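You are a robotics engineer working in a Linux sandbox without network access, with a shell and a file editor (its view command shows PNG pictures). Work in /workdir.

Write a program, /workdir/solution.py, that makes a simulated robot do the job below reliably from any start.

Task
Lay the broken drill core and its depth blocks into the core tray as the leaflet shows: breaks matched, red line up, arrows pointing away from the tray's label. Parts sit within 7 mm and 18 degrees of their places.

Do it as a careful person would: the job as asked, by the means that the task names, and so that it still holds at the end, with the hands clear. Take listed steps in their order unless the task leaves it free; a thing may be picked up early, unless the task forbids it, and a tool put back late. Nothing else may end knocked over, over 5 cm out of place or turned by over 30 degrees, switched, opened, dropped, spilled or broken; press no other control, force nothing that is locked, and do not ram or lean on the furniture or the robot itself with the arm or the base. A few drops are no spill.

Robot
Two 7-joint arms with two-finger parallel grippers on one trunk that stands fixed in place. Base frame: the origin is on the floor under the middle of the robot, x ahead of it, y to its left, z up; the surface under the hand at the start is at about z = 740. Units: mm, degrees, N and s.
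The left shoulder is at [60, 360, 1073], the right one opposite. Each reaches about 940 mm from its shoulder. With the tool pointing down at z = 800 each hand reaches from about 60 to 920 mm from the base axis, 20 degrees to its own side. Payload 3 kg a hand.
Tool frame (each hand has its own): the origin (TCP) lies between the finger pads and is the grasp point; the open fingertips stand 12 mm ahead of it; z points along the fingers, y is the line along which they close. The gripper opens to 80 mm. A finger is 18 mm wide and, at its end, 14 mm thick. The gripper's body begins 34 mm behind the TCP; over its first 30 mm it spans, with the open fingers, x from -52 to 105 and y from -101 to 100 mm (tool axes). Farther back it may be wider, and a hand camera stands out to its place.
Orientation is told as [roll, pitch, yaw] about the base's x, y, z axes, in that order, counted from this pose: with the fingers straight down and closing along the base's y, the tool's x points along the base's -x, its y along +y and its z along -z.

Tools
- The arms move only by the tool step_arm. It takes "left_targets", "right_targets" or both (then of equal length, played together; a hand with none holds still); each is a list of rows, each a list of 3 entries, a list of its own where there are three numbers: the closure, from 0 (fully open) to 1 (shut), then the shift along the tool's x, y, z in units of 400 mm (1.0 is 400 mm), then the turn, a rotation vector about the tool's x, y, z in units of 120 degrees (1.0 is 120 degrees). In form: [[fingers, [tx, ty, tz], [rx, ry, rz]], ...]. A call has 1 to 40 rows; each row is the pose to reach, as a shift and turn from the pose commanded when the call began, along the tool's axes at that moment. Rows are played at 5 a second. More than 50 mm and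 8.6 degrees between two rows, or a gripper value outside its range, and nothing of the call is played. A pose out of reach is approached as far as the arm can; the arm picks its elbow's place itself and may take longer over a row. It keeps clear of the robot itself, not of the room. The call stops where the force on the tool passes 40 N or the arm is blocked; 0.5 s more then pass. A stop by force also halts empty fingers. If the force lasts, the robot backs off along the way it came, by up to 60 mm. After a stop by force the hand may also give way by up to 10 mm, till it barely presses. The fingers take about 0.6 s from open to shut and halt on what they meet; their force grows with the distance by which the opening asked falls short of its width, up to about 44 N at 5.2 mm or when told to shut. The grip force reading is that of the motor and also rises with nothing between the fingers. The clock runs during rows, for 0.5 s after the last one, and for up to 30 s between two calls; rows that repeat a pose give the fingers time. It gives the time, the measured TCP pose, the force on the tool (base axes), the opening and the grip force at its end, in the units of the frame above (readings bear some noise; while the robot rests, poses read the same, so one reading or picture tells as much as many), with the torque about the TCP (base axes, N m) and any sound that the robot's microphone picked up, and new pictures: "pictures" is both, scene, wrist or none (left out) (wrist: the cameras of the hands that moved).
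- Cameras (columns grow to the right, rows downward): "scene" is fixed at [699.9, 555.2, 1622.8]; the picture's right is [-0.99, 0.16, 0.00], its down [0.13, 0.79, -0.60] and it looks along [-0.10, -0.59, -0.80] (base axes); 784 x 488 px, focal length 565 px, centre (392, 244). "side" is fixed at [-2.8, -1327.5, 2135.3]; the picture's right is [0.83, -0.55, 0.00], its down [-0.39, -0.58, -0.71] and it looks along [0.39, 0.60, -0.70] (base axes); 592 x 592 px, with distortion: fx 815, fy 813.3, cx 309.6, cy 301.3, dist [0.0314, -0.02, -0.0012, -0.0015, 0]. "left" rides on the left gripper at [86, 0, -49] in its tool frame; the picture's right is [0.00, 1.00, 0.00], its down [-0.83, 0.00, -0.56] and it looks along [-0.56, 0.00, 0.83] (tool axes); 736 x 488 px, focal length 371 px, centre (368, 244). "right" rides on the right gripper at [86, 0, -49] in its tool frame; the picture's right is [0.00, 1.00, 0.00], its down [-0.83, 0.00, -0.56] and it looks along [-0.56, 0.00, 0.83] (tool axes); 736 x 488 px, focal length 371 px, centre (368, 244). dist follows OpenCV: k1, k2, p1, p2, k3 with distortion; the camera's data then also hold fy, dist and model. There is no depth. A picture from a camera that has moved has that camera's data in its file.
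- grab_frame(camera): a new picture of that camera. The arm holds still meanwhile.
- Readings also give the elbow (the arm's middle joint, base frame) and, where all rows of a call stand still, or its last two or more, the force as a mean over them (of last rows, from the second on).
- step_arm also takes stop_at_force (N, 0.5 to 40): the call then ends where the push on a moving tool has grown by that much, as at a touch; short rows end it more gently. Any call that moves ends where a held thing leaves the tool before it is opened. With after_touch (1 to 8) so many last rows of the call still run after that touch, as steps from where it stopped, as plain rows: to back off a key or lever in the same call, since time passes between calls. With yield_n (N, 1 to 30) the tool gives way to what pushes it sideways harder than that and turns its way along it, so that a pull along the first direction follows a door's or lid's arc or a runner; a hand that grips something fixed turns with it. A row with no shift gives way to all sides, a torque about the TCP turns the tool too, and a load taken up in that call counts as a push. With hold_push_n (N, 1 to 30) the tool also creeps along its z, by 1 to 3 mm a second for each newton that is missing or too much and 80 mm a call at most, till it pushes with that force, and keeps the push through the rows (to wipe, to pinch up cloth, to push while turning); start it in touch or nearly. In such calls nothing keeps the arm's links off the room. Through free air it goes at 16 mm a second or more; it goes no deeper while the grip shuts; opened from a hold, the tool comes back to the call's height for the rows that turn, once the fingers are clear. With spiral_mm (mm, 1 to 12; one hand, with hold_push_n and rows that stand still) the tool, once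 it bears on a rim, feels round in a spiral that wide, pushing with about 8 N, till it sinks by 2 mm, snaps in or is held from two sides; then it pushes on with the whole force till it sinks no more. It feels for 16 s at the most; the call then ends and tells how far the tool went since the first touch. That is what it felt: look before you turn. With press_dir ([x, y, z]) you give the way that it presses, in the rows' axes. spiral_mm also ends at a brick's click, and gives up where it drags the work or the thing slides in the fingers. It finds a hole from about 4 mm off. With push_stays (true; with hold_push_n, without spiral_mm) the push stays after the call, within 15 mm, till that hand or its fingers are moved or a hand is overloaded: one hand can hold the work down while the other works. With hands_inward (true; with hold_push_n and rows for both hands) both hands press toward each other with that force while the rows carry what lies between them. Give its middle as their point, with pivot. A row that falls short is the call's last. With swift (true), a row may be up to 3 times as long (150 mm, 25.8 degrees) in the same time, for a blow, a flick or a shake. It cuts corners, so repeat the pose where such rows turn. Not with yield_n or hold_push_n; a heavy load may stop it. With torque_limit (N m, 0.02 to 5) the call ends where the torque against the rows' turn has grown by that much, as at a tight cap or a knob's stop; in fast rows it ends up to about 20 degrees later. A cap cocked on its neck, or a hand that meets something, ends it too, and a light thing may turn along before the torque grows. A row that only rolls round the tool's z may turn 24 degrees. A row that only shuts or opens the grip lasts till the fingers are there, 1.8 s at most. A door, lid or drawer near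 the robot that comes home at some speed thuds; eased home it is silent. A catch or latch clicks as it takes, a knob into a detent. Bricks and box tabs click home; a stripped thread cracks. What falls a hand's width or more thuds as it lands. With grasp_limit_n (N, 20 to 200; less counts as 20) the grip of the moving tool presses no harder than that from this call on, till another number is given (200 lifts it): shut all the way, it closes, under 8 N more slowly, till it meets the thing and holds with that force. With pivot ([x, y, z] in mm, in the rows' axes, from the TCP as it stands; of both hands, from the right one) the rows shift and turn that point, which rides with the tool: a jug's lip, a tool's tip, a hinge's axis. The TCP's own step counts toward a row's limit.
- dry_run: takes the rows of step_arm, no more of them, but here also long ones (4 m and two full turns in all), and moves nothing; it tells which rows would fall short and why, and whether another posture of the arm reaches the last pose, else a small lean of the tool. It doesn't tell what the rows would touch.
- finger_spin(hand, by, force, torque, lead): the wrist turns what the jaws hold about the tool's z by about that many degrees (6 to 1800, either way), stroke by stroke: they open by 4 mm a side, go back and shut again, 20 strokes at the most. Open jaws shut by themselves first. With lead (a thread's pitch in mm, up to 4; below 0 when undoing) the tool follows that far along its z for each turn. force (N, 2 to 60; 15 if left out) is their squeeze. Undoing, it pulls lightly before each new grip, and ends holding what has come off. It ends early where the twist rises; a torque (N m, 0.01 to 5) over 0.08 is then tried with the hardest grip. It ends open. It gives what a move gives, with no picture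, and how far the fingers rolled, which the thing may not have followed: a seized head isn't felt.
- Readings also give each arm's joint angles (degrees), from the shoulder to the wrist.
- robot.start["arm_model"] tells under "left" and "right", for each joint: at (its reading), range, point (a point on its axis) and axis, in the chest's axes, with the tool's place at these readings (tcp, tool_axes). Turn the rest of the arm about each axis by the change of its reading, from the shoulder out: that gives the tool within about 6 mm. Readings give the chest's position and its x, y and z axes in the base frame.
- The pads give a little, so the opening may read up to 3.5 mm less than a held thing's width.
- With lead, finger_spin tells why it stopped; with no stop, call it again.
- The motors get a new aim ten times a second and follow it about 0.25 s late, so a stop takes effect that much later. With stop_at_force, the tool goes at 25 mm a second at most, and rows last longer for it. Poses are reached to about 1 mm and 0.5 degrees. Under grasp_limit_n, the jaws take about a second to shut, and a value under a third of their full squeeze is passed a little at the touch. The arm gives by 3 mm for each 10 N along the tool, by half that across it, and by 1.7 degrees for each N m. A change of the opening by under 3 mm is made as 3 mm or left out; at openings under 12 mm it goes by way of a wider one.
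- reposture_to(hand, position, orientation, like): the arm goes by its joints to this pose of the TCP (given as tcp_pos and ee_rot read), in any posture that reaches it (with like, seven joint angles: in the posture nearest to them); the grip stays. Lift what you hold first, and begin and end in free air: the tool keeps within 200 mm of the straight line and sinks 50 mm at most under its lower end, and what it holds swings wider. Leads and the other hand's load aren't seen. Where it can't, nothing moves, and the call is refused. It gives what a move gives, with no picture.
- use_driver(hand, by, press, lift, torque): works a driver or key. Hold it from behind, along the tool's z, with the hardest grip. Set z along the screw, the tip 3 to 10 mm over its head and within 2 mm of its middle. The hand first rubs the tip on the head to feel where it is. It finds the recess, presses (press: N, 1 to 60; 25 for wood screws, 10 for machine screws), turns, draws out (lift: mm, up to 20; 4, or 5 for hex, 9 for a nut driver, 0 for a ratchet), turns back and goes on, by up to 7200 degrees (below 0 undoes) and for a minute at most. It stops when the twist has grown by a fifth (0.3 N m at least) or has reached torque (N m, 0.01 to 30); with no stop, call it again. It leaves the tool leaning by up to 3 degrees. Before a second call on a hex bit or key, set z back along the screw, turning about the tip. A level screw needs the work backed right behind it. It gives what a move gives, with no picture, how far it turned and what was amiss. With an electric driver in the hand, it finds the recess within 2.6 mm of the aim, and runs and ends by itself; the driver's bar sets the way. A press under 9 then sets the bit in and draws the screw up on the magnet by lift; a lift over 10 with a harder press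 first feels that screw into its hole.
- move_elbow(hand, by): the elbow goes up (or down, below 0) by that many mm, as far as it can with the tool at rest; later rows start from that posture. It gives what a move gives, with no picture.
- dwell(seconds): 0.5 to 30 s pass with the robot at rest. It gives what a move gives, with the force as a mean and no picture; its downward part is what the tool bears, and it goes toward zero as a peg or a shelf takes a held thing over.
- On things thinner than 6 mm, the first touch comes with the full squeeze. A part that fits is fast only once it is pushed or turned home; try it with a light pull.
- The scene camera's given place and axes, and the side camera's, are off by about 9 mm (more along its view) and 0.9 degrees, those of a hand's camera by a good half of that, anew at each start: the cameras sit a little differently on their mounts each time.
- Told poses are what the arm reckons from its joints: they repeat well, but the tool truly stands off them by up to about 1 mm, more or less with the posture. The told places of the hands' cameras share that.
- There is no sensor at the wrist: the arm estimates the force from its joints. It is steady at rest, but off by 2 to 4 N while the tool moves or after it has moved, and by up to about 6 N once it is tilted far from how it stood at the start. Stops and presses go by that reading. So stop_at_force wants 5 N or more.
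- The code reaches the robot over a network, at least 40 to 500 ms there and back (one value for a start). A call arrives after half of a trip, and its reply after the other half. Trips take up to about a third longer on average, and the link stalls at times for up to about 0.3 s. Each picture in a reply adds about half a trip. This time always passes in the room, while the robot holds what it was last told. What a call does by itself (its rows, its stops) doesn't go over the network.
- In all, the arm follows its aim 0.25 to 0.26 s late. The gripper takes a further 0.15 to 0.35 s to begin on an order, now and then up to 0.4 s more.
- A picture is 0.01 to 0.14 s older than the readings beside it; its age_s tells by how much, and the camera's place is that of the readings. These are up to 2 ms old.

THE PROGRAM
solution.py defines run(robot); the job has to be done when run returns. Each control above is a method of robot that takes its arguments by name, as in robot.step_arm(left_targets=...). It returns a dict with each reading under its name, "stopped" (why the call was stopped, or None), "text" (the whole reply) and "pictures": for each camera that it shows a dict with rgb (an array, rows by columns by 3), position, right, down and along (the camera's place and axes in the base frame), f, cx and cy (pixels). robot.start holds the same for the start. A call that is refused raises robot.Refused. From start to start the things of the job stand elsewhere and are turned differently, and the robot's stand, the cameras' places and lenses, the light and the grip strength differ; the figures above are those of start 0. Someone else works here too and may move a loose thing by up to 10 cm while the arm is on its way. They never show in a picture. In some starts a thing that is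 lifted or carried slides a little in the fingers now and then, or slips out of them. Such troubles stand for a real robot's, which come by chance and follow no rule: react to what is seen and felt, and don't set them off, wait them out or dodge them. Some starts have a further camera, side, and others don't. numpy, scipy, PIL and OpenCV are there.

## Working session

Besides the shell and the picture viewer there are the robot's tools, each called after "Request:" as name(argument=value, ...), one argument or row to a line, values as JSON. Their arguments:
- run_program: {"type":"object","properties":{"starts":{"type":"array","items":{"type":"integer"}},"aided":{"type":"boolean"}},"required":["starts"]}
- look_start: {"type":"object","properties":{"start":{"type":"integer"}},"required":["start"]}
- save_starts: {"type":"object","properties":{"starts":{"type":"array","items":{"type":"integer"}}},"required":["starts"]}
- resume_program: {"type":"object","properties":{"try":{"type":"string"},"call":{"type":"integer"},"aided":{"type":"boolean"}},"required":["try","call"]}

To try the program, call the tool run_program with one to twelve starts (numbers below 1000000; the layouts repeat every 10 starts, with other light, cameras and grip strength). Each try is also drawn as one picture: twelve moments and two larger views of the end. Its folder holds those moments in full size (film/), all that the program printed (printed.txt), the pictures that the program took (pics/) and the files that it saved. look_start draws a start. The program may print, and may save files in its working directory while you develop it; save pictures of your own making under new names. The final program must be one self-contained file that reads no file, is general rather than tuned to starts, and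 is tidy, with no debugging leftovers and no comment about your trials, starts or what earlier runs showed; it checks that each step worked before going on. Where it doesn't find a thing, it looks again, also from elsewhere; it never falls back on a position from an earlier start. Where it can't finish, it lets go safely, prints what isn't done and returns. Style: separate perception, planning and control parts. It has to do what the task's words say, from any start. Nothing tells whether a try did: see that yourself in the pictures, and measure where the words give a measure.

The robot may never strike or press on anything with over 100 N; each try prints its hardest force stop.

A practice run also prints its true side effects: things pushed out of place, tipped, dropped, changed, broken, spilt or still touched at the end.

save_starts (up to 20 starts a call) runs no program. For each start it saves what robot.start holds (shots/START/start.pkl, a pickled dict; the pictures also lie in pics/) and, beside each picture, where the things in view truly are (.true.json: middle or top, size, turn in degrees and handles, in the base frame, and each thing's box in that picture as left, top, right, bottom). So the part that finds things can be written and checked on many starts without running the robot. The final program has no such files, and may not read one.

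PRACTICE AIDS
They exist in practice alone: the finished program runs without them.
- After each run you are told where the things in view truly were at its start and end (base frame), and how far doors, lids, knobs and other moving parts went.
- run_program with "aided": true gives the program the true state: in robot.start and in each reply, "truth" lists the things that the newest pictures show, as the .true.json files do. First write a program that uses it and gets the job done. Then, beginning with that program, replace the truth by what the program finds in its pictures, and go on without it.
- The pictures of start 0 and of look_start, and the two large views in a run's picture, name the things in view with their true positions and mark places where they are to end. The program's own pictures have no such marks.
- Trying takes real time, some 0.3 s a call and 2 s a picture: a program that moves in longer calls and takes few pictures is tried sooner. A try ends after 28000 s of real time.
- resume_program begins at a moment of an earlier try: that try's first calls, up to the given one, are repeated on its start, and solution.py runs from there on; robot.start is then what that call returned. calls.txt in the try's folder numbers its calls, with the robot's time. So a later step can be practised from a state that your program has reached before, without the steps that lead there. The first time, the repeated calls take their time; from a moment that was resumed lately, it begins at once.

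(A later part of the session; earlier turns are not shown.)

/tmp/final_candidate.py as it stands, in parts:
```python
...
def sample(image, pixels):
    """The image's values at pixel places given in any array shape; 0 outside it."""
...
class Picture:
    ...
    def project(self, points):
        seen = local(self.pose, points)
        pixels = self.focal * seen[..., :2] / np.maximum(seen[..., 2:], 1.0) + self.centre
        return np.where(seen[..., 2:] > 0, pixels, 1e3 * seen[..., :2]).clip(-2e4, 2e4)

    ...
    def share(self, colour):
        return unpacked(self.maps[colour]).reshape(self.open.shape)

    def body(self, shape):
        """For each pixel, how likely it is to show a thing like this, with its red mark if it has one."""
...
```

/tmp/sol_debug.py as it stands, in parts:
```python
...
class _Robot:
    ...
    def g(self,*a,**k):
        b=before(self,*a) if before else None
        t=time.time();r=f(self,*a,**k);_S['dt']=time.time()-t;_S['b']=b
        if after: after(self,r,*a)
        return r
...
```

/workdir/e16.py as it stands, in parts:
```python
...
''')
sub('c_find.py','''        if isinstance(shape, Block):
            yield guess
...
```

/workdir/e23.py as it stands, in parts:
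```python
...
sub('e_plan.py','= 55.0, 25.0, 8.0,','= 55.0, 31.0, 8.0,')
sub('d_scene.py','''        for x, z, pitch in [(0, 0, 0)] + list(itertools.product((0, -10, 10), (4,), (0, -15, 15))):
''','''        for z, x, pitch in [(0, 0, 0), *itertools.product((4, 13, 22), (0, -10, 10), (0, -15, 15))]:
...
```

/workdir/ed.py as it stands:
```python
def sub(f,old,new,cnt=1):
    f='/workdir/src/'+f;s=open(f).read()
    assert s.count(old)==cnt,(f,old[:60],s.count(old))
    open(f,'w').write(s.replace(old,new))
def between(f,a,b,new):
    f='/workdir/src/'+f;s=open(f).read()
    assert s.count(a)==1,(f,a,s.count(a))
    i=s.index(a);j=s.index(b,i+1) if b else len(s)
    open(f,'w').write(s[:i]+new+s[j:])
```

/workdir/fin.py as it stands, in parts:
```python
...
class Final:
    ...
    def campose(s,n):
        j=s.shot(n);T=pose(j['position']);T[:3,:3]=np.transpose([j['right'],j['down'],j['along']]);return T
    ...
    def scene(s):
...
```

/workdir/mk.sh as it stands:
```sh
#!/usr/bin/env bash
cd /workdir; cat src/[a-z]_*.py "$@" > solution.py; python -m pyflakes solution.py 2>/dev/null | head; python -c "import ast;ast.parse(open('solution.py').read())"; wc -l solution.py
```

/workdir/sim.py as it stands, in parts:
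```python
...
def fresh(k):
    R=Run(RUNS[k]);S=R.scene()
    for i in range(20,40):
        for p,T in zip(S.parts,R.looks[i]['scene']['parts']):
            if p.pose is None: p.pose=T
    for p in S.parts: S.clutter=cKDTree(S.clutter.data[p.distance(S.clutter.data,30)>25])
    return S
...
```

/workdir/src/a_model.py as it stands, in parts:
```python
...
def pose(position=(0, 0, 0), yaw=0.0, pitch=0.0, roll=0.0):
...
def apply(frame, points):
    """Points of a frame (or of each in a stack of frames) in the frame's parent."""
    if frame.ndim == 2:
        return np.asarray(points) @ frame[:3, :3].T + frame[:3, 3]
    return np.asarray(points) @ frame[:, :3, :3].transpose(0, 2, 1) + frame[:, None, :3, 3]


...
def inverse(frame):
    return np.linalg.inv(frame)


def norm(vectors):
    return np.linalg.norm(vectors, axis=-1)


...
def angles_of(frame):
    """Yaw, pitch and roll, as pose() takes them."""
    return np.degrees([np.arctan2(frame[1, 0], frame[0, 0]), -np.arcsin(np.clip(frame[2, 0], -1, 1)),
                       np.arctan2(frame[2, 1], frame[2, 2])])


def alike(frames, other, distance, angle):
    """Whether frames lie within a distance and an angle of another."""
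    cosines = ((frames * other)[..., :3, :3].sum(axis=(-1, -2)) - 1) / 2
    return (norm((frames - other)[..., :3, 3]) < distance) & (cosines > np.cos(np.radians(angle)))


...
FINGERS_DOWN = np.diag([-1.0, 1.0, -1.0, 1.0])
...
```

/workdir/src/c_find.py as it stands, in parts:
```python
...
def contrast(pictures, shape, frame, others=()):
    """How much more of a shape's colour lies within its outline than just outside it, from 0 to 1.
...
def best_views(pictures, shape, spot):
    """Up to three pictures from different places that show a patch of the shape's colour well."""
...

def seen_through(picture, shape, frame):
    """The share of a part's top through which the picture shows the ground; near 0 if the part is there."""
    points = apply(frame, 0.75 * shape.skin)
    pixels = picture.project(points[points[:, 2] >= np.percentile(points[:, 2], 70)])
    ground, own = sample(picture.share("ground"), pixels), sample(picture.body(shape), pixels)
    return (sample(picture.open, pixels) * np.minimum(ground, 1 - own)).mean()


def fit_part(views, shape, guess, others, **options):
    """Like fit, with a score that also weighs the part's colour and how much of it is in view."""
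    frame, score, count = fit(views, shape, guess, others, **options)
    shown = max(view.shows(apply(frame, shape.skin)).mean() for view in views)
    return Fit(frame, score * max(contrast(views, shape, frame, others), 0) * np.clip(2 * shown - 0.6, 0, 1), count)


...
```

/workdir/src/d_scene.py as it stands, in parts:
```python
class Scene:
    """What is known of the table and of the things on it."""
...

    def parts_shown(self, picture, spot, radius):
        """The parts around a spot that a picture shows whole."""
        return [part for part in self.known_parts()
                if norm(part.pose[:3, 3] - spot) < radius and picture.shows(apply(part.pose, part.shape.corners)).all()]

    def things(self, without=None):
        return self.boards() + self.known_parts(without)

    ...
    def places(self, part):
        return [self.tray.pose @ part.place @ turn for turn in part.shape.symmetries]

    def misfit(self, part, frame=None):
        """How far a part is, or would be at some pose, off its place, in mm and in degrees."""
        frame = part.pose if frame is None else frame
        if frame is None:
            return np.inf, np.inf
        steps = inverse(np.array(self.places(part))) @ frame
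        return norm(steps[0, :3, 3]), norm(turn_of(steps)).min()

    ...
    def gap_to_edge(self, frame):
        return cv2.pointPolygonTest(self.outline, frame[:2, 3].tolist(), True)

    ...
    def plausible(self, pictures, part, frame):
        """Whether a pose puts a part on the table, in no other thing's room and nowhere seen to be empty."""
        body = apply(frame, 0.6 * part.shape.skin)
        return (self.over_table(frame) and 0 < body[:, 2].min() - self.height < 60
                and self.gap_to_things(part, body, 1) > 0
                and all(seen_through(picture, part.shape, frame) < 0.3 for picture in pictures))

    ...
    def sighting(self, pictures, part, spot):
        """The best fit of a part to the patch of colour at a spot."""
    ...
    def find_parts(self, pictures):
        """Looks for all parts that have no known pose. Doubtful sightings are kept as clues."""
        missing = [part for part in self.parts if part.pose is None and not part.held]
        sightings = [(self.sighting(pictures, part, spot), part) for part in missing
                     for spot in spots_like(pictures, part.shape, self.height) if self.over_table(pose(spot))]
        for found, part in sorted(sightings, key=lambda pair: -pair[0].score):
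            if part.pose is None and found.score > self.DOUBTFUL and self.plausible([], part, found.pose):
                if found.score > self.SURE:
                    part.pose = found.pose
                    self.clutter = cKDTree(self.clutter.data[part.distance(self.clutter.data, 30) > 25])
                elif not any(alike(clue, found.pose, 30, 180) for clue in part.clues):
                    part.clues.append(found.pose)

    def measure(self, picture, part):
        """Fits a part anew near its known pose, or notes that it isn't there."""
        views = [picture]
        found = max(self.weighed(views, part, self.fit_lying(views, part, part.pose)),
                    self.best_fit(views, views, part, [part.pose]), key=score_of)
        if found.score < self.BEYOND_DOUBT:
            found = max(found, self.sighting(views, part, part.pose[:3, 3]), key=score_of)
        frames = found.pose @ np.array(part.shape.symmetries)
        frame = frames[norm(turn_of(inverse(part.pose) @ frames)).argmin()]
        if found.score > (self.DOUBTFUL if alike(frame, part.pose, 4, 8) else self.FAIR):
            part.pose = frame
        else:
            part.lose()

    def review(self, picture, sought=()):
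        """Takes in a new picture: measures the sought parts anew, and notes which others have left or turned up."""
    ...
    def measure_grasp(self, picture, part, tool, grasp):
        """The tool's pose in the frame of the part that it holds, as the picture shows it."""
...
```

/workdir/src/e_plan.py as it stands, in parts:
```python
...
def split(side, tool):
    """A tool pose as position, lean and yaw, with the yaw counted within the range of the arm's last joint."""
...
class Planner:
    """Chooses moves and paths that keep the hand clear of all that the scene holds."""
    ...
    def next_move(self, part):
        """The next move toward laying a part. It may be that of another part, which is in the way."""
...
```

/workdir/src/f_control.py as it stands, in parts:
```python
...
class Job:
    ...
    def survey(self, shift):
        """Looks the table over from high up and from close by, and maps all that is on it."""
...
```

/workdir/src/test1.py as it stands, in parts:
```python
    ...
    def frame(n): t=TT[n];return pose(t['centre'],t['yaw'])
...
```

View /workdir/v/a.png

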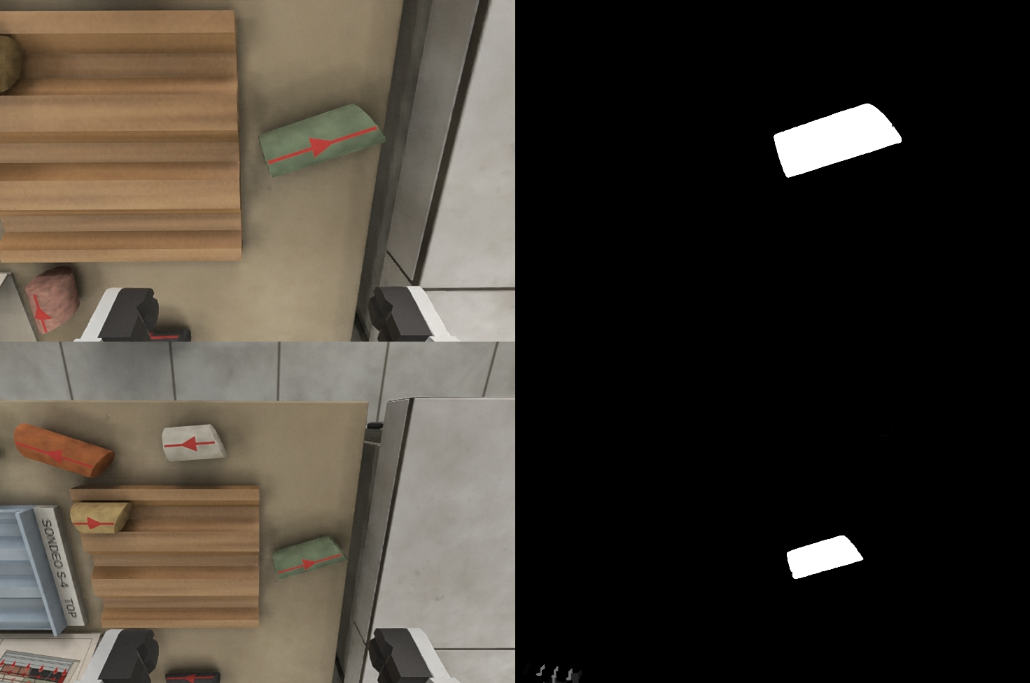

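```bash
cd /workdir && cat > t91.py <<'EOF'
from fin import *
F=Final('064_start119');os.remove(F.dir+'/survey.pkl')
_s=Scene.sighting
def sg(S,pics,p,spot):
    f=_s(S,pics,p,spot)
    if 'marl' in p.name: print(p.name,spot.round(),'%.2f'%f.score,f.pose is not None and (f.pose[:3,3].round(),angles_of(f.pose).round()))
    return f
Scene.sighting=sg
S=F.scene();Scene.sighting=_s
print([(p.name,[c[:3,3].round() for c in p.clues]) for p in S.parts if p.pose is None])
for n,sp in ((61,(-130,-440)),(63,(-130,-150)),(68,(-130,150))):
    pic=F.pic(n,80);spot=S.tray.pose[:3,3]+(*sp,0);S.review(pic);nb=S.parts_shown(pic,spot,165);S.review(pic,nb)
    print(n,pic.eye.round(),[(p.name,[c[:3,3].round() for c in p.clues]) for p in S.parts if p.pose is None])
for n in (71,73,75):
    pic=F.pic(n,80);print(n,(pic.eye+pic.pose[:3,2]*(760-pic.eye[2])/pic.pose[2,2]).round())
EOF
python t91.py
```

```text
long marl piece [ 944. -348.  760.] 0.00 False
long marl piece [688. 440. 760.] 0.00 False
long marl piece [ 840. -864.  760.] 0.00 False
long marl piece [688. 392. 760.] 0.57 (array([690., 439., 758.]), array([-72.,  -0.,  -0.]))
long marl piece [ 924. -172.  760.] 0.00 False
short marl piece [ 944. -348.  760.] 0.00 False
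short marl piece [688. 440. 760.] 0.48 (array([689., 441., 758.]), array([108.,  -0.,   0.]))
short marl piece [ 840. -864.  760.] 0.00 False
short marl piece [688. 392. 760.] 0.48 (array([689., 441., 758.]), array([108.,   0.,   0.]))
short marl piece [ 924. -172.  760.] 0.00 False
[('short marl piece', [])]
61 [ 528. -500. 1067.] [('short marl piece', [])]
63 [ 528. -210. 1068.] [('short marl piece', [])]
68 [ 523.   86. 1059.] [('short marl piece', [])]
71 [714. 395. 760.]
73 [717. 440. 760.]
75 [714. 403. 760.]
```

```bash
cd /workdir && cat > t92.py <<'EOF'
from fin import *
F=Final('064_start119');S=F.scene()
P=[F.pic(n,80) for n in F.calls[:23]];P=P[:9:3]+P[9:]
p=S.parts[6];T=pose((689.2,442,757.8),108.1);p.pose=None
print([round(float(seen_through(q,p.shape,T)),2) for q in P],S.plausible(P,p,T))
V=best_views(P,p.shape,np.array([688,440,760.]));print([P.index(v) for v in V])
print([contrast([v],p.shape,T) for v in V],contrast(V,p.shape,T),fit_part(V,p.shape,T,S.things(p)).score)
ims=[]
for v in V:
    im=np.ascontiguousarray(v.rgb[...,::-1]);cv2.polylines(im,[cv2.convexHull(v.project(apply(T,p.shape.corners)).astype(np.int32))],True,(0,255,255))
    ims.append(np.vstack([im,np.dstack([v.body(p.shape)*255]*3).astype(np.uint8)]))
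cv2.imwrite('v/a.png',cv2.resize(np.hstack(ims),None,fx=.55,fy=.55,interpolation=cv2.INTER_AREA))
EOF
python t92.py
```

```text
[0.0, 0.32, 0.0, 0.0, 0.0, 0.0, 0.0, 0.0, 0.0, 0.0, 0.0, 0.0, 0.0, 0.0, 0.0, 0.0, 0.0] False
[9, 8, 0]
[np.float64(0.9391413708176618), np.float64(0.932474858423267), np.float64(0.8934236533856617)] 0.9220777227915977 0.8425886853346328
```

View /workdir/v/a.png

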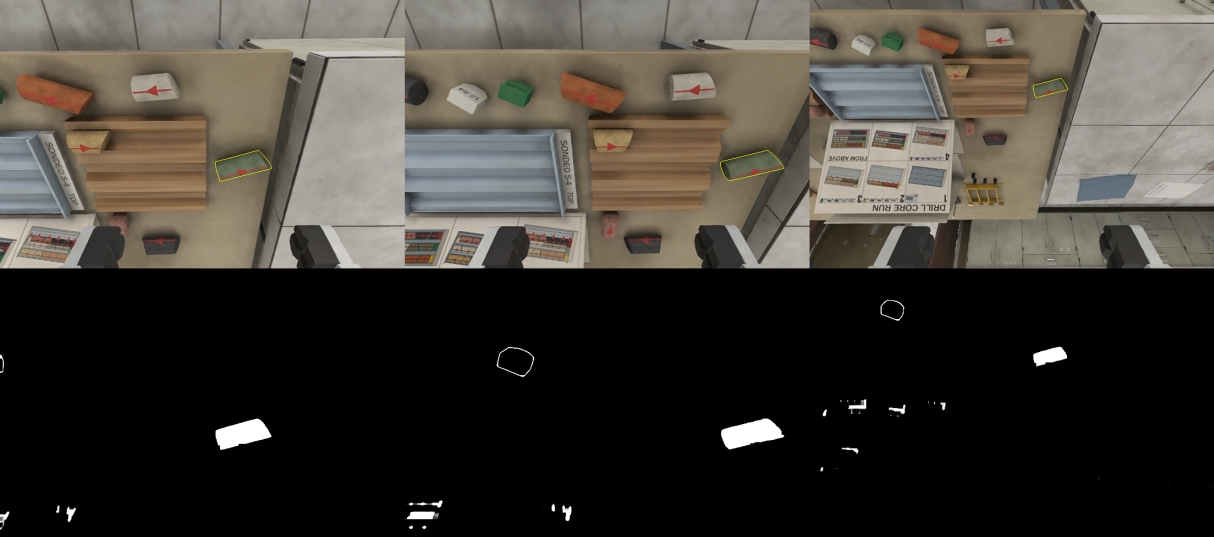

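```bash
cd /workdir && cat > t93.py <<'EOF'
from fin import *
from sim import fresh
names=[os.path.basename(d) for d in sorted(glob.glob('runs/05[45]_start*')+glob.glob('runs/06[34]_start*'))]
for name in names[int(sys.argv[1])::2]:
    F=Final(name);S=F.scene();R=fresh(int(name.split('start')[1])%10)
    P=[F.pic(n,80) for n in F.calls[:23]];P=P[:9:3]+P[9:];out=[]
    for p,r in zip(S.parts,R.parts):
        T=p.pose if p.pose is not None and alike(p.pose,r.pose,12,180) else r.pose
        s=np.array([seen_through(q,p.shape,T) for q in P]);k=s.argmax()
        wrong=p.pose is not None and not any(alike(p.pose@y,r.pose,12,30) for y in p.shape.symmetries)
        if s[k]>.15 or p.pose is None or wrong: out.append('%s%s %.2f@%.0f'%(p.name[:11],' MISSING'*(p.pose is None)+' WRONG'*wrong,s[k],norm(P[k].eye-T[:3,3])))
    print(name,out,flush=True)
EOF
(python t93.py 0 & python t93.py 1; wait) 2>&1 | sort
```

```text
Still running in the background as job /tmp/bash_jobs.1000/351d0831e99f (pid 9480).
```

```bash
cd /workdir; ps aux | grep t93 | head; ls runs/0{5,6}*/survey.pkl | wc -l; free -m; cat /tmp/bash_jobs.1000/351d0831e99f/stdout
```

```text
agent     9828  0.0  0.0   4320  2636 ?        S    07:31   0:00 grep t93
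23
               total        used        free      shared  buff/cache   available
Mem:            3984         639        3016          13         570        3345
Swap:              0           0           0
```

```bash
cd /workdir && ls -lt --time-style=full-iso runs/0{5,6}*/survey.pkl | head -5 | cut -c30-; sleep 100; cat /tmp/bash_jobs.1000/351d0831e99f/stdout
```

```text
38 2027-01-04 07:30:11.323632972 +0000 runs/064_start116/survey.pkl
89 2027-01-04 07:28:41.670922541 +0000 runs/064_start114/survey.pkl
42 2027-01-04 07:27:00.298870756 +0000 runs/063_start112/survey.pkl
38 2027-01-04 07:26:39.816635065 +0000 runs/064_start117/survey.pkl
90 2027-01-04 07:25:29.128964509 +0000 runs/063_start110/survey.pkl
054_start100 ['short sands 0.16@733', 'long sandst 0.21@393', 'short marl  0.22@762', 'white depth 0.19@544']
054_start101 ['short sands 0.28@770', 'long marl p 0.21@750', 'short marl  MISSING 0.35@692']
054_start96 ['short marl  MISSING 0.20@646']
054_start97 ['short marl  MISSING 0.30@727']
054_start98 ['long marl p MISSING 0.38@731', 'short marl  0.28@774']
054_start99 ['long marl p 0.21@823', 'short marl  0.28@815']
055_start102 ['white depth 0.21@314']
055_start103 ['short marl  MISSING 0.32@680']
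055_start104 ['short marl  0.23@720']
055_start105 ['short marl  0.22@904']
055_start106 ['long sandst 0.18@388', 'short marl  0.24@647']
055_start107 ['short sands 0.18@343', 'short marl  MISSING 0.28@733']
063_start108 ['long marl p 0.27@725', 'short marl  0.24@780']
063_start109 ['long marl p 0.19@817', 'short marl  0.27@810']
063_start110 ['short sands 0.26@733', 'long limest MISSING 0.01@762']
063_start111 ['short sands 0.27@764', 'short marl  MISSING 0.22@757']
063_start112 ['white depth MISSING 0.36@309']
063_start113 ['short marl  MISSING 0.29@678']
064_start114 ['short marl  0.22@787']
064_start115 ['short marl  0.24@749', 'long limest WRONG 0.03@578']
064_start116 ['short marl  MISSING 0.33@650']
064_start117 ['short marl  MISSING 0.33@737']
064_start118 ['long marl p MISSING 0.46@723', 'short marl  MISSING 0.33@769']
064_start119 ['long marl p WRONG 0.28@823', 'short marl  MISSING 0.37@809']
```

```bash
cd /workdir && python - <<'EOF'
from ed import *
between('c_find.py','''def seen_through(''','''def fit_part(''','''def seen_through(picture, shape, frame):
    """How surely a picture shows the ground through a part's top; near 0 if the part is there.

    Colours run together from afar, so far pictures count for less.
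    """
    points = apply(frame, 0.75 * shape.skin)
    pixels = picture.project(points[points[:, 2] >= np.percentile(points[:, 2], 70)])
    ground, own = sample(picture.share("ground"), pixels), sample(picture.body(shape), pixels)
    nearness = min(400 / norm(picture.eye - frame[:3, 3]), 1)
    return nearness * (sample(picture.open, pixels) * np.minimum(ground, 1 - own)).mean()


''')
sub('d_scene.py','''        if found.score > (self.DOUBTFUL if alike(frame, part.pose, 4, 8) else self.FAIR):
            part.pose = frame
''','''        least = self.DOUBTFUL if alike(frame, part.pose, 4, 8) else self.FAIR
        if found.score > (self.BEYOND_DOUBT if self.mistakable(part) else least):
            part.pose = frame
''')
sub('d_scene.py','''    def measure(self, picture, part):
''','''    def mistakable(self, part):
        """Whether a loose part might in truth be a missing one of the same colour."""
        return self.misfit(part)[0] > 12 and any(other.shape.colour == part.shape.colour for other in self.missing())

    def measure(self, picture, part):
''')
sub('d_scene.py','''        missing = [part for part in self.parts if part.pose is None and not part.held]
        sightings = [(self.sighting(pictures, part, spot), part) for part in missing
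''','''        sightings = [(self.sighting(pictures, part, spot), part) for part in self.missing()
''')
sub('d_scene.py','''    def parts_shown(self''','''    def missing(self):
        return [part for part in self.parts if part.pose is None and not part.held]

    def parts_shown(self''')
EOF
grep -n "def lose" -A6 src/a_model.py; awk 'length>120' src/[a-z]_*.py
cat > t94.py <<'EOF'
# a short piece wrongly believed on the long one
from fin import *
F=Final('064_start119')
for long,short,n in ((6,7,77),(6,7,71),(2,1,77),(12,11,79),(4,3,61),(14,13,61),(8,9,61)):
  for fix in (0,1):
    S=F.scene();S.parts[6].pose=pose((689.2,442,757.8),108.1);L,s=S.parts[long],S.parts[short]
    if not fix: S.mistakable=lambda p:False
    T=L.pose;L.pose=s.pose=None;pic=F.pic(n,80);f=S.sighting([pic],s,T[:3,3])
    s.pose=T if f.pose is None else f.pose
    S.review(pic);S.review(pic,[s] if s.pose is not None else [])
    print(L.name,n,'fix',fix,'short score %.2f'%f.score,'long found',L.pose is not None and bool(alike(L.pose,T,10,20)))
EOF
python t94.py
```

```text
370:    def lose(self):
371-        self.pose, self.clues = None, [self.pose]
long marl piece 77 fix 0 short score 0.54 long found False
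long marl piece 77 fix 1 short score 0.54 long found True
long marl piece 71 fix 0 short score 0.53 long found False
long marl piece 71 fix 1 short score 0.53 long found True
long laterite piece 77 fix 0 short score 0.52 long found False
long laterite piece 77 fix 1 short score 0.52 long found True
long basalt piece 79 fix 0 short score 0.44 long found False
long basalt piece 79 fix 1 short score 0.44 long found True
long sandstone piece 61 fix 0 short score 0.44 long found False
long sandstone piece 61 fix 1 short score 0.44 long found True
long granite piece 61 fix 0 short score 0.36 long found False
long granite piece 61 fix 1 short score 0.36 long found False
long limestone piece 61 fix 0 short score 0.48 long found False
long limestone piece 61 fix 1 short score 0.48 long found True
```

```bash
cd /workdir && rm runs/05[45]_start*/survey.pkl runs/06[34]_start*/survey.pkl; export OMP_NUM_THREADS=1 OPENBLAS_NUM_THREADS=1; (python t93.py 0 & python t93.py 1; wait) 2>&1 | sort > o0.txt; cat o0.txt
```

```text
Still running in the background as job /tmp/bash_jobs.1000/25105f3ee49b (pid 9888).
```

```bash
cd /workdir && cat o0.txt; ./mk.sh
```

```text
054_start100 ['long sandst 0.21@393']
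054_start101 ['short marl  0.20@692']
054_start96 ['short marl  0.21@646']
054_start97 ['short marl  0.19@726']
054_start98 ['long marl p 0.18@731']
054_start99 []
055_start102 ['white depth 0.21@314']
055_start103 ['short marl  0.23@681']
055_start104 []
055_start105 []
055_start106 ['long sandst 0.18@388']
055_start107 ['short sands 0.18@343', 'short marl  0.16@732']
063_start108 ['long marl p 0.16@510']
063_start109 []
063_start110 ['long limest MISSING 0.01@363']
063_start111 ['short marl  0.18@757']
063_start112 ['white depth MISSING 0.36@309']
063_start113 ['short marl  0.20@678']
064_start114 []
064_start115 ['long limest WRONG 0.02@578']
064_start116 ['short marl  0.25@650']
064_start117 ['short marl  0.17@736']
064_start118 ['long marl p 0.22@723', 'short marl  0.18@707']
064_start119 ['long marl p 0.15@824', 'short marl  0.16@808']
2080 solution.py
```

```bash
cd /workdir && python - <<'EOF'
from fin import *
from sim import fresh
F=Final('064_start115');S=F.scene();p=S.parts[8];r=fresh(5).parts[8]
print(p.pose[:3,3],angles_of(p.pose),r.pose[:3,3],angles_of(r.pose))
EOF
cp solution.py final_v3.py; rm -rf src_bak12; cp -r src src_bak12
```

```text
[ 631.77 -633.07  767.68] [-89.69   0.09   0.62] [ 631.56 -626.09  766.13] [90.12 -0.    1.1 ]
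```

Request:
run_program(
  starts=[120,121,122,123,124,125],
)

```text
start 120: the program ran to its end; ended at 1225 s after 497 calls; force stops 0; side effects: none; picture: runs/065_start120/film.png
truly, at the start (base frame, mm): yellow depth block middle [546.0, -277.0, 760.0], turned -91.0 degrees; short laterite piece middle [527.0, -506.0, 758.0], turned -99.0 degrees; long laterite piece middle [551.0, 123.0, 758.0], turned -102.0 degrees; short sandstone piece middle [874.0, 223.0, 758.0], turned 43.0 degrees; long sandstone piece middle [707.0, -614.0, 766.0], turned -91.0 degrees; green depth block middle [561.0, -435.0, 760.0], turned -51.0 degrees; long marl piece middle [632.0, 121.0, 766.0], turned -90.0 degrees; short marl piece middle [906.0, -617.0, 758.0], turned -39.0 degrees; long limestone piece middle [639.0, -619.0, 766.0], turned 89.0 degrees; short limestone piece middle [648.0, 250.0, 758.0], turned 63.0 degrees; red depth block middle [553.0, -97.0, 760.0], turned 167.0 degrees; short basalt piece middle [708.0, -491.0, 766.0], turned -91.0 degrees; long basalt piece middle [700.0, 6.0, 766.0], turned -90.0 degrees; short granite piece middle [897.0, 88.0, 758.0], turned 178.0 degrees; long granite piece middle [567.0, -618.0, 758.0], turned -57.0 degrees; white depth block middle [564.0, -161.0, 760.0], turned 83.0 degrees
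truly, at the end (base frame, mm): yellow depth block middle [773.0, -117.0, 765.0], turned 90.0 degrees; short laterite piece middle [773.0, -160.0, 763.0], turned -90.0 degrees; long laterite piece middle [774.0, -228.0, 763.0], turned -90.0 degrees; short sandstone piece middle [772.0, -299.0, 763.0], turned -90.0 degrees; long sandstone piece middle [774.0, -365.0, 763.0], turned -90.0 degrees; green depth block middle [715.0, -118.0, 765.0], turned 90.0 degrees; long marl piece middle [715.0, -175.0, 763.0], turned -90.0 degrees; short marl piece middle [714.0, -241.0, 763.0], turned -90.0 degrees; long limestone piece middle [715.0, -313.0, 763.0], turned -90.0 degrees; short limestone piece middle [716.0, -380.0, 763.0], turned -90.0 degrees; red depth block middle [657.0, -116.0, 765.0], turned -91.0 degrees; short basalt piece middle [657.0, -157.0, 763.0], turned -90.0 degrees; long basalt piece middle [657.0, -222.0, 763.0], turned -90.0 degrees; short granite piece middle [656.0, -282.0, 763.0], turned -90.0 degrees; long granite piece middle [657.0, -350.0, 763.0], turned -90.0 degrees; white depth block middle [657.0, -402.0, 765.0], turned 90.0 degrees
The white depth block slipped out of the hand.
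The white depth block slipped out of the hand.
The white depth block slipped out of the hand.
Done: all parts are seen within 1.6 mm and 3.9 degrees of their places.

start 121: the program ran to its end; ended at 970 s after 394 calls; force stops 0; side effects: none; picture: runs/065_start121/film.png
truly, at the start (base frame, mm): yellow depth block middle [581.0, -92.0, 760.0], turned -27.0 degrees; short laterite piece middle [682.0, -300.0, 766.0], turned -90.0 degrees; long laterite piece middle [905.0, 194.0, 758.0], turned 165.0 degrees; short sandstone piece middle [919.0, 297.0, 758.0], turned 98.0 degrees; long sandstone piece middle [588.0, -395.0, 758.0], turned 87.0 degrees; green depth block middle [600.0, 8.0, 760.0], turned -39.0 degrees; long marl piece middle [692.0, 319.0, 766.0], turned -90.0 degrees; short marl piece middle [818.0, -439.0, 766.0], turned -90.0 degrees; long limestone piece middle [618.0, -528.0, 758.0], turned -16.0 degrees; short limestone piece middle [605.0, 266.0, 758.0], turned -61.0 degrees; red depth block middle [593.0, -254.0, 760.0], turned 81.0 degrees; short basalt piece middle [926.0, -366.0, 758.0], turned 81.0 degrees; long basalt piece middle [760.0, 203.0, 766.0], turned -90.0 degrees; short granite piece middle [689.0, 435.0, 758.0], turned -160.0 degrees; long granite piece middle [818.0, -306.0, 766.0], turned -90.0 degrees; white depth block middle [601.0, 103.0, 760.0], turned -24.0 degrees
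truly, at the end (base frame, mm): yellow depth block middle [822.0, 82.0, 765.0], turned 90.0 degrees; short laterite piece middle [824.0, 38.0, 763.0], turned -90.0 degrees; long laterite piece middle [823.0, -28.0, 763.0], turned -90.0 degrees; short sandstone piece middle [823.0, -99.0, 763.0], turned -90.0 degrees; long sandstone piece middle [823.0, -164.0, 763.0], turned -90.0 degrees; green depth block middle [765.0, 84.0, 765.0], turned -90.0 degrees; long marl piece middle [766.0, 25.0, 763.0], turned -90.0 degrees; short marl piece middle [765.0, -40.0, 763.0], turned -90.0 degrees; long limestone piece middle [765.0, -112.0, 763.0], turned -90.0 degrees; short limestone piece middle [765.0, -180.0, 763.0], turned -90.0 degrees; red depth block middle [707.0, 82.0, 765.0], turned 90.0 degrees; short basalt piece middle [706.0, 42.0, 763.0], turned -90.0 degrees; long basalt piece middle [707.0, -22.0, 763.0], turned -90.0 degrees; short granite piece middle [708.0, -83.0, 763.0], turned -90.0 degrees; long granite piece middle [706.0, -150.0, 763.0], turned -90.0 degrees; white depth block middle [707.0, -202.0, 765.0], turned 90.0 degrees
Done: all parts are seen within 2.2 mm and 2.6 degrees of their places.

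start 122: the program ran to its end; ended at 941 s after 382 calls; force stops 0; side effects: none; picture: runs/065_start122/film.png
truly, at the start (base frame, mm): yellow depth block middle [583.0, -143.0, 760.0], turned -170.0 degrees; short laterite piece middle [654.0, -594.0, 758.0], turned -168.0 degrees; long laterite piece middle [554.0, 113.0, 758.0], turned -68.0 degrees; short sandstone piece middle [850.0, 179.0, 758.0], turned -175.0 degrees; long sandstone piece middle [700.0, -469.0, 766.0], turned -90.0 degrees; green depth block middle [535.0, -2.0, 760.0], turned 164.0 degrees; long marl piece middle [550.0, 235.0, 758.0], turned -13.0 degrees; short marl piece middle [550.0, -336.0, 758.0], turned -122.0 degrees; long limestone piece middle [551.0, -436.0, 758.0], turned -173.0 degrees; short limestone piece middle [848.0, 369.0, 758.0], turned -54.0 degrees; red depth block middle [541.0, -202.0, 760.0], turned 148.0 degrees; short basalt piece middle [700.0, -347.0, 766.0], turned -90.0 degrees; long basalt piece middle [700.0, 156.0, 766.0], turned -90.0 degrees; short granite piece middle [768.0, 290.0, 766.0], turned 90.0 degrees; long granite piece middle [548.0, -532.0, 758.0], turned -175.0 degrees; white depth block middle [586.0, -83.0, 760.0], turned -100.0 degrees
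truly, at the end (base frame, mm): yellow depth block middle [773.0, 33.0, 765.0], turned -89.0 degrees; short laterite piece middle [773.0, -10.0, 763.0], turned -89.0 degrees; long laterite piece middle [773.0, -78.0, 763.0], turned -90.0 degrees; short sandstone piece middle [773.0, -148.0, 763.0], turned -90.0 degrees; long sandstone piece middle [773.0, -213.0, 763.0], turned -90.0 degrees; green depth block middle [715.0, 34.0, 765.0], turned -90.0 degrees; long marl piece middle [715.0, -23.0, 763.0], turned -90.0 degrees; short marl piece middle [714.0, -89.0, 763.0], turned -90.0 degrees; long limestone piece middle [715.0, -161.0, 763.0], turned -90.0 degrees; short limestone piece middle [714.0, -229.0, 763.0], turned -90.0 degrees; red depth block middle [657.0, 34.0, 765.0], turned -90.0 degrees; short basalt piece middle [656.0, -6.0, 763.0], turned -90.0 degrees; long basalt piece middle [657.0, -72.0, 763.0], turned -90.0 degrees; short granite piece middle [656.0, -132.0, 763.0], turned -90.0 degrees; long granite piece middle [657.0, -198.0, 763.0], turned -89.0 degrees; white depth block middle [657.0, -251.0, 765.0], turned 90.0 degrees
The short granite piece slipped out of the hand.
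Done: all parts are seen within 2.4 mm and 2.9 degrees of their places.

start 123: the program ran to its end; ended at 841 s after 383 calls; force stops 0; side effects: none; picture: runs/065_start123/film.png
truly, at the start (base frame, mm): yellow depth block middle [588.0, -174.0, 760.0], turned 167.0 degrees; short laterite piece middle [904.0, -545.0, 758.0], turned -172.0 degrees; long laterite piece middle [749.0, 337.0, 758.0], turned 142.0 degrees; short sandstone piece middle [635.0, -16.0, 758.0], turned -107.0 degrees; long sandstone piece middle [750.0, -520.0, 766.0], turned -90.0 degrees; green depth block middle [607.0, 122.0, 760.0], turned 30.0 degrees; long marl piece middle [682.0, 221.0, 766.0], turned -90.0 degrees; short marl piece middle [818.0, -539.0, 766.0], turned -90.0 degrees; long limestone piece middle [666.0, -654.0, 758.0], turned -28.0 degrees; short limestone piece middle [601.0, 245.0, 758.0], turned 179.0 degrees; red depth block middle [622.0, -287.0, 760.0], turned 164.0 degrees; short basalt piece middle [750.0, -397.0, 766.0], turned -90.0 degrees; long basalt piece middle [750.0, 106.0, 766.0], turned -90.0 degrees; short granite piece middle [916.0, 208.0, 758.0], turned -78.0 degrees; long granite piece middle [607.0, -423.0, 758.0], turned 71.0 degrees; white depth block middle [593.0, -100.0, 760.0], turned 133.0 degrees
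truly, at the end (base frame, mm): yellow depth block middle [823.0, -17.0, 765.0], turned -92.0 degrees; short laterite piece middle [823.0, -59.0, 763.0], turned -91.0 degrees; long laterite piece middle [824.0, -129.0, 763.0], turned -90.0 degrees; short sandstone piece middle [822.0, -199.0, 763.0], turned -90.0 degrees; long sandstone piece middle [824.0, -264.0, 763.0], turned -90.0 degrees; green depth block middle [765.0, -19.0, 765.0], turned -90.0 degrees; long marl piece middle [765.0, -77.0, 763.0], turned -90.0 degrees; short marl piece middle [765.0, -142.0, 763.0], turned -90.0 degrees; long limestone piece middle [765.0, -214.0, 763.0], turned -91.0 degrees; short limestone piece middle [765.0, -281.0, 763.0], turned -90.0 degrees; red depth block middle [707.0, -18.0, 765.0], turned -90.0 degrees; short basalt piece middle [707.0, -58.0, 763.0], turned -90.0 degrees; long basalt piece middle [708.0, -123.0, 763.0], turned -90.0 degrees; short granite piece middle [707.0, -183.0, 763.0], turned -90.0 degrees; long granite piece middle [707.0, -250.0, 763.0], turned -90.0 degrees; white depth block middle [707.0, -302.0, 765.0], turned -90.0 degrees
Done: all parts are seen within 1.5 mm and 2.4 degrees of their places.

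start 124: the program ran to its end; ended at 678 s after 325 calls; force stops 0; side effects: none; picture: runs/065_start124/film.png
truly, at the start (base frame, mm): yellow depth block middle [581.0, -176.0, 760.0], turned -174.0 degrees; short laterite piece middle [550.0, -373.0, 758.0], turned -57.0 degrees; long laterite piece middle [861.0, 276.0, 758.0], turned -123.0 degrees; short sandstone piece middle [648.0, 172.0, 766.0], turned 90.0 degrees; long sandstone piece middle [637.0, -600.0, 758.0], turned -27.0 degrees; green depth block middle [581.0, -10.0, 760.0], turned -46.0 degrees; long marl piece middle [648.0, 298.0, 766.0], turned -90.0 degrees; short marl piece middle [858.0, -456.0, 758.0], turned 82.0 degrees; long limestone piece middle [865.0, -376.0, 758.0], turned 2.0 degrees; short limestone piece middle [561.0, 143.0, 758.0], turned 155.0 degrees; red depth block middle [546.0, -73.0, 760.0], turned -156.0 degrees; short basalt piece middle [558.0, -460.0, 758.0], turned -90.0 degrees; long basalt piece middle [716.0, 183.0, 766.0], turned -90.0 degrees; short granite piece middle [784.0, 317.0, 766.0], turned 90.0 degrees; long granite piece middle [768.0, -355.0, 766.0], turned -90.0 degrees; white depth block middle [542.0, -230.0, 760.0], turned -86.0 degrees
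truly, at the end (base frame, mm): yellow depth block middle [773.0, 33.0, 765.0], turned -89.0 degrees; short laterite piece middle [773.0, -10.0, 763.0], turned -91.0 degrees; long laterite piece middle [773.0, -79.0, 763.0], turned -90.0 degrees; short sandstone piece middle [774.0, -152.0, 763.0], turned -90.0 degrees; long sandstone piece middle [773.0, -214.0, 763.0], turned -90.0 degrees; green depth block middle [715.0, 33.0, 765.0], turned 90.0 degrees; long marl piece middle [714.0, -25.0, 763.0], turned -90.0 degrees; short marl piece middle [715.0, -90.0, 763.0], turned -90.0 degrees; long limestone piece middle [715.0, -163.0, 763.0], turned -90.0 degrees; short limestone piece middle [715.0, -230.0, 763.0], turned -91.0 degrees; red depth block middle [657.0, 34.0, 765.0], turned 90.0 degrees; short basalt piece middle [657.0, -8.0, 763.0], turned -90.0 degrees; long basalt piece middle [657.0, -72.0, 763.0], turned -90.0 degrees; short granite piece middle [658.0, -133.0, 763.0], turned -90.0 degrees; long granite piece middle [657.0, -199.0, 763.0], turned -90.0 degrees; white depth block middle [657.0, -253.0, 765.0], turned -90.0 degrees
Done: all parts are seen within 1.8 mm and 1.3 degrees of their places.

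start 125: the program ran to its end; ended at 961 s after 385 calls; force stops 0; side effects: none; picture: runs/065_start125/film.png
truly, at the start (base frame, mm): yellow depth block middle [566.0, -201.0, 760.0], turned -7.0 degrees; short laterite piece middle [581.0, -748.0, 758.0], turned -174.0 degrees; long laterite piece middle [895.0, 81.0, 758.0], turned 19.0 degrees; short sandstone piece middle [557.0, -74.0, 758.0], turned 178.0 degrees; long sandstone piece middle [700.0, -619.0, 766.0], turned -90.0 degrees; green depth block middle [570.0, -151.0, 760.0], turned 103.0 degrees; long marl piece middle [632.0, 121.0, 766.0], turned -90.0 degrees; short marl piece middle [892.0, -640.0, 758.0], turned 95.0 degrees; long limestone piece middle [632.0, -626.0, 766.0], turned 90.0 degrees; short limestone piece middle [900.0, 192.0, 758.0], turned 58.0 degrees; red depth block middle [562.0, -656.0, 760.0], turned -104.0 degrees; short basalt piece middle [700.0, -497.0, 766.0], turned -90.0 degrees; long basalt piece middle [570.0, 162.0, 758.0], turned 65.0 degrees; short granite piece middle [652.0, 250.0, 758.0], turned 33.0 degrees; long granite piece middle [555.0, -531.0, 758.0], turned 121.0 degrees; white depth block middle [559.0, 79.0, 760.0], turned -66.0 degrees
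truly, at the end (base frame, mm): yellow depth block middle [773.0, -117.0, 765.0], turned -90.0 degrees; short laterite piece middle [774.0, -161.0, 763.0], turned -90.0 degrees; long laterite piece middle [773.0, -229.0, 763.0], turned -90.0 degrees; short sandstone piece middle [773.0, -299.0, 763.0], turned -90.0 degrees; long sandstone piece middle [774.0, -364.0, 763.0], turned -90.0 degrees; green depth block middle [716.0, -118.0, 765.0], turned 90.0 degrees; long marl piece middle [715.0, -175.0, 763.0], turned -90.0 degrees; short marl piece middle [715.0, -241.0, 763.0], turned -90.0 degrees; long limestone piece middle [716.0, -313.0, 763.0], turned -90.0 degrees; short limestone piece middle [716.0, -380.0, 763.0], turned -90.0 degrees; red depth block middle [656.0, -119.0, 765.0], turned -90.0 degrees; short basalt piece middle [657.0, -158.0, 763.0], turned -90.0 degrees; long basalt piece middle [658.0, -222.0, 763.0], turned -90.0 degrees; short granite piece middle [657.0, -283.0, 763.0], turned -90.0 degrees; long granite piece middle [657.0, -350.0, 763.0], turned -89.0 degrees; white depth block middle [657.0, -402.0, 765.0], turned -90.0 degrees
The short limestone piece slipped out of the hand.
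Done: all parts are seen within 1.6 mm and 2.6 degrees of their places.
```

```bash
cd /workdir && cat > th.py <<'EOF'
from fin import *
F=Final(sys.argv[1]);ns=[n for n in F.calls if int(sys.argv[2])<=n<=int(sys.argv[3])];k=int(sys.argv[4]);w=1240//k
ims=[]
for n in ns:
    im=cv2.resize(cv2.imread(F.F[n]),(w,w*2//3),interpolation=cv2.INTER_AREA);cv2.putText(im,'%d'%n,(2,10),0,.35,(0,255,255),1);ims.append(im)
while len(ims)%k: ims.append(ims[0]*0)
cv2.imwrite('v/a.png',np.vstack([np.hstack(ims[i:i+k]) for i in range(0,len(ims),k)]))
EOF
python th.py 065_start120 320 500 7; grep -v "step_arm$\|grab_frame$\|reposture_to$\|move_elbow$" runs/065_start120/calls.txt | head
```

```text
(no output)
```

View /workdir/v/a.png

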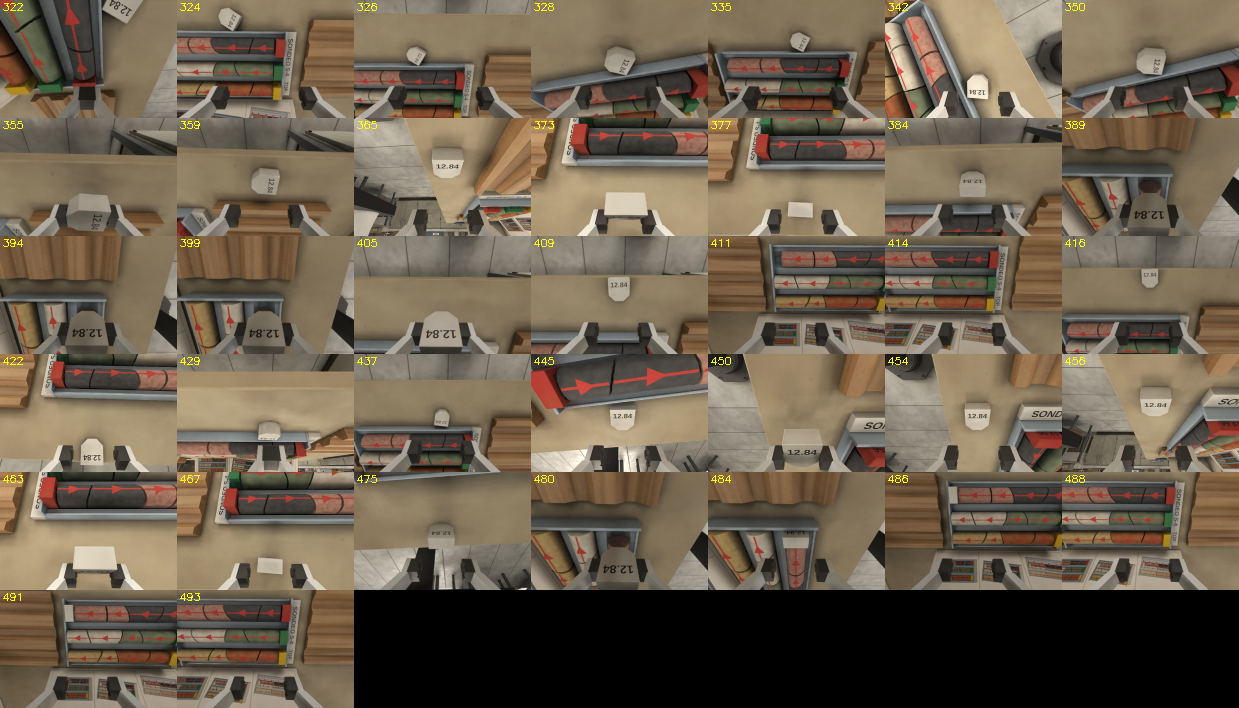

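```bash
cd /workdir && python th.py 065_start120 384 409 3; cat > t95.py <<'EOF'
from fin import *
F=Final('065_start120');S=F.scene()
for p in S.parts[:15]: p.pose=S.places(p)[0]
p=S.parts[15];p.pose=None
def tool(n):
    side='left' if 'left' in F.F[n] else 'right';return F.campose(n)@inverse(F.mount[side])
S.review(F.pic(384),[S.parts[14]][:0]);print(p.pose[:3,3],angles_of(p.pose))
P=Planner(S);m=P.next_move(p);print(m.side,m.cost,m.grasp[:3,3],angles_of(m.grasp@FINGERS_DOWN),m.lift)
p.pose=None;p.held=True
for n in (389,394,399,405):
    T=tool(n);g=S.measure_grasp(F.pic(n,36),p,T,m.grasp);m=m._replace(grasp=g)
    print(n,'tool',T[:3,3],angles_of(T@FINGERS_DOWN),'grasp',g[:3,3],angles_of(g@FINGERS_DOWN))
print(S.places(p)[0][:3,3])
p.held=False;S.review(F.pic(409));print(p.pose[:3,3],angles_of(p.pose),S.gap_to_edge(p.pose))
EOF
python t95.py; sed -n 384,410p runs/065_start120/calls.txt | tr '\n' ';'
```

```text
[ 547.9  -184.71  760.1 ] [-2.06  0.02 -0.01]
right 0.4082856020967054 [0. 0. 6.] [180.  -0.   0.] 1.5000000000000782
389 tool [ 656.26 -402.95  827.56] [90.43  0.01  0.14] grasp [ 0.25 -0.29  5.28] [-179.64    0.8    -0.43]
394 tool [ 655.12 -406.92  839.91] [90.31 15.93  0.38] grasp [-0.06 -0.42  4.83] [-179.63    0.26   -0.24]
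399 tool [ 655.19 -405.6   840.04] [90.3  15.91  0.44] grasp [ 0.11 -0.45  4.57] [-179.66   -0.19   -0.13]
405 tool [ 546.83 -183.59  809.17] [ 0.22 15.89 -0.29] grasp [-0.23 -0.54  3.68] [-179.69   -0.11    0.03]
[ 656.95 -402.33  765.19]
[ 521.4  -183.32  749.9 ] [-133.63   90.     45.05] 33.4010009765625
384 951.8 s grab_frame;385 956.0 s step_arm;386 958.2 s step_arm;387 959.9 s step_arm;388 965.1 s step_arm;389 965.6 s grab_frame;390 969.8 s step_arm;391 971.5 s step_arm;392 973.2 s step_arm;393 974.9 s step_arm;394 975.4 s grab_frame;395 979.3 s step_arm;396 981.0 s step_arm;397 982.8 s step_arm;398 984.5 s step_arm;399 984.9 s grab_frame;400 988.7 s step_arm;401 990.4 s step_arm;402 992.2 s step_arm;403 997.5 s step_arm;404 999.2 s step_arm;405 999.6 s grab_frame;406 1002.9 s step_arm;407 1004.7 s step_arm;408 1006.6 s step_arm;409 1007.1 s grab_frame;410 1010.9 s step_arm;
```

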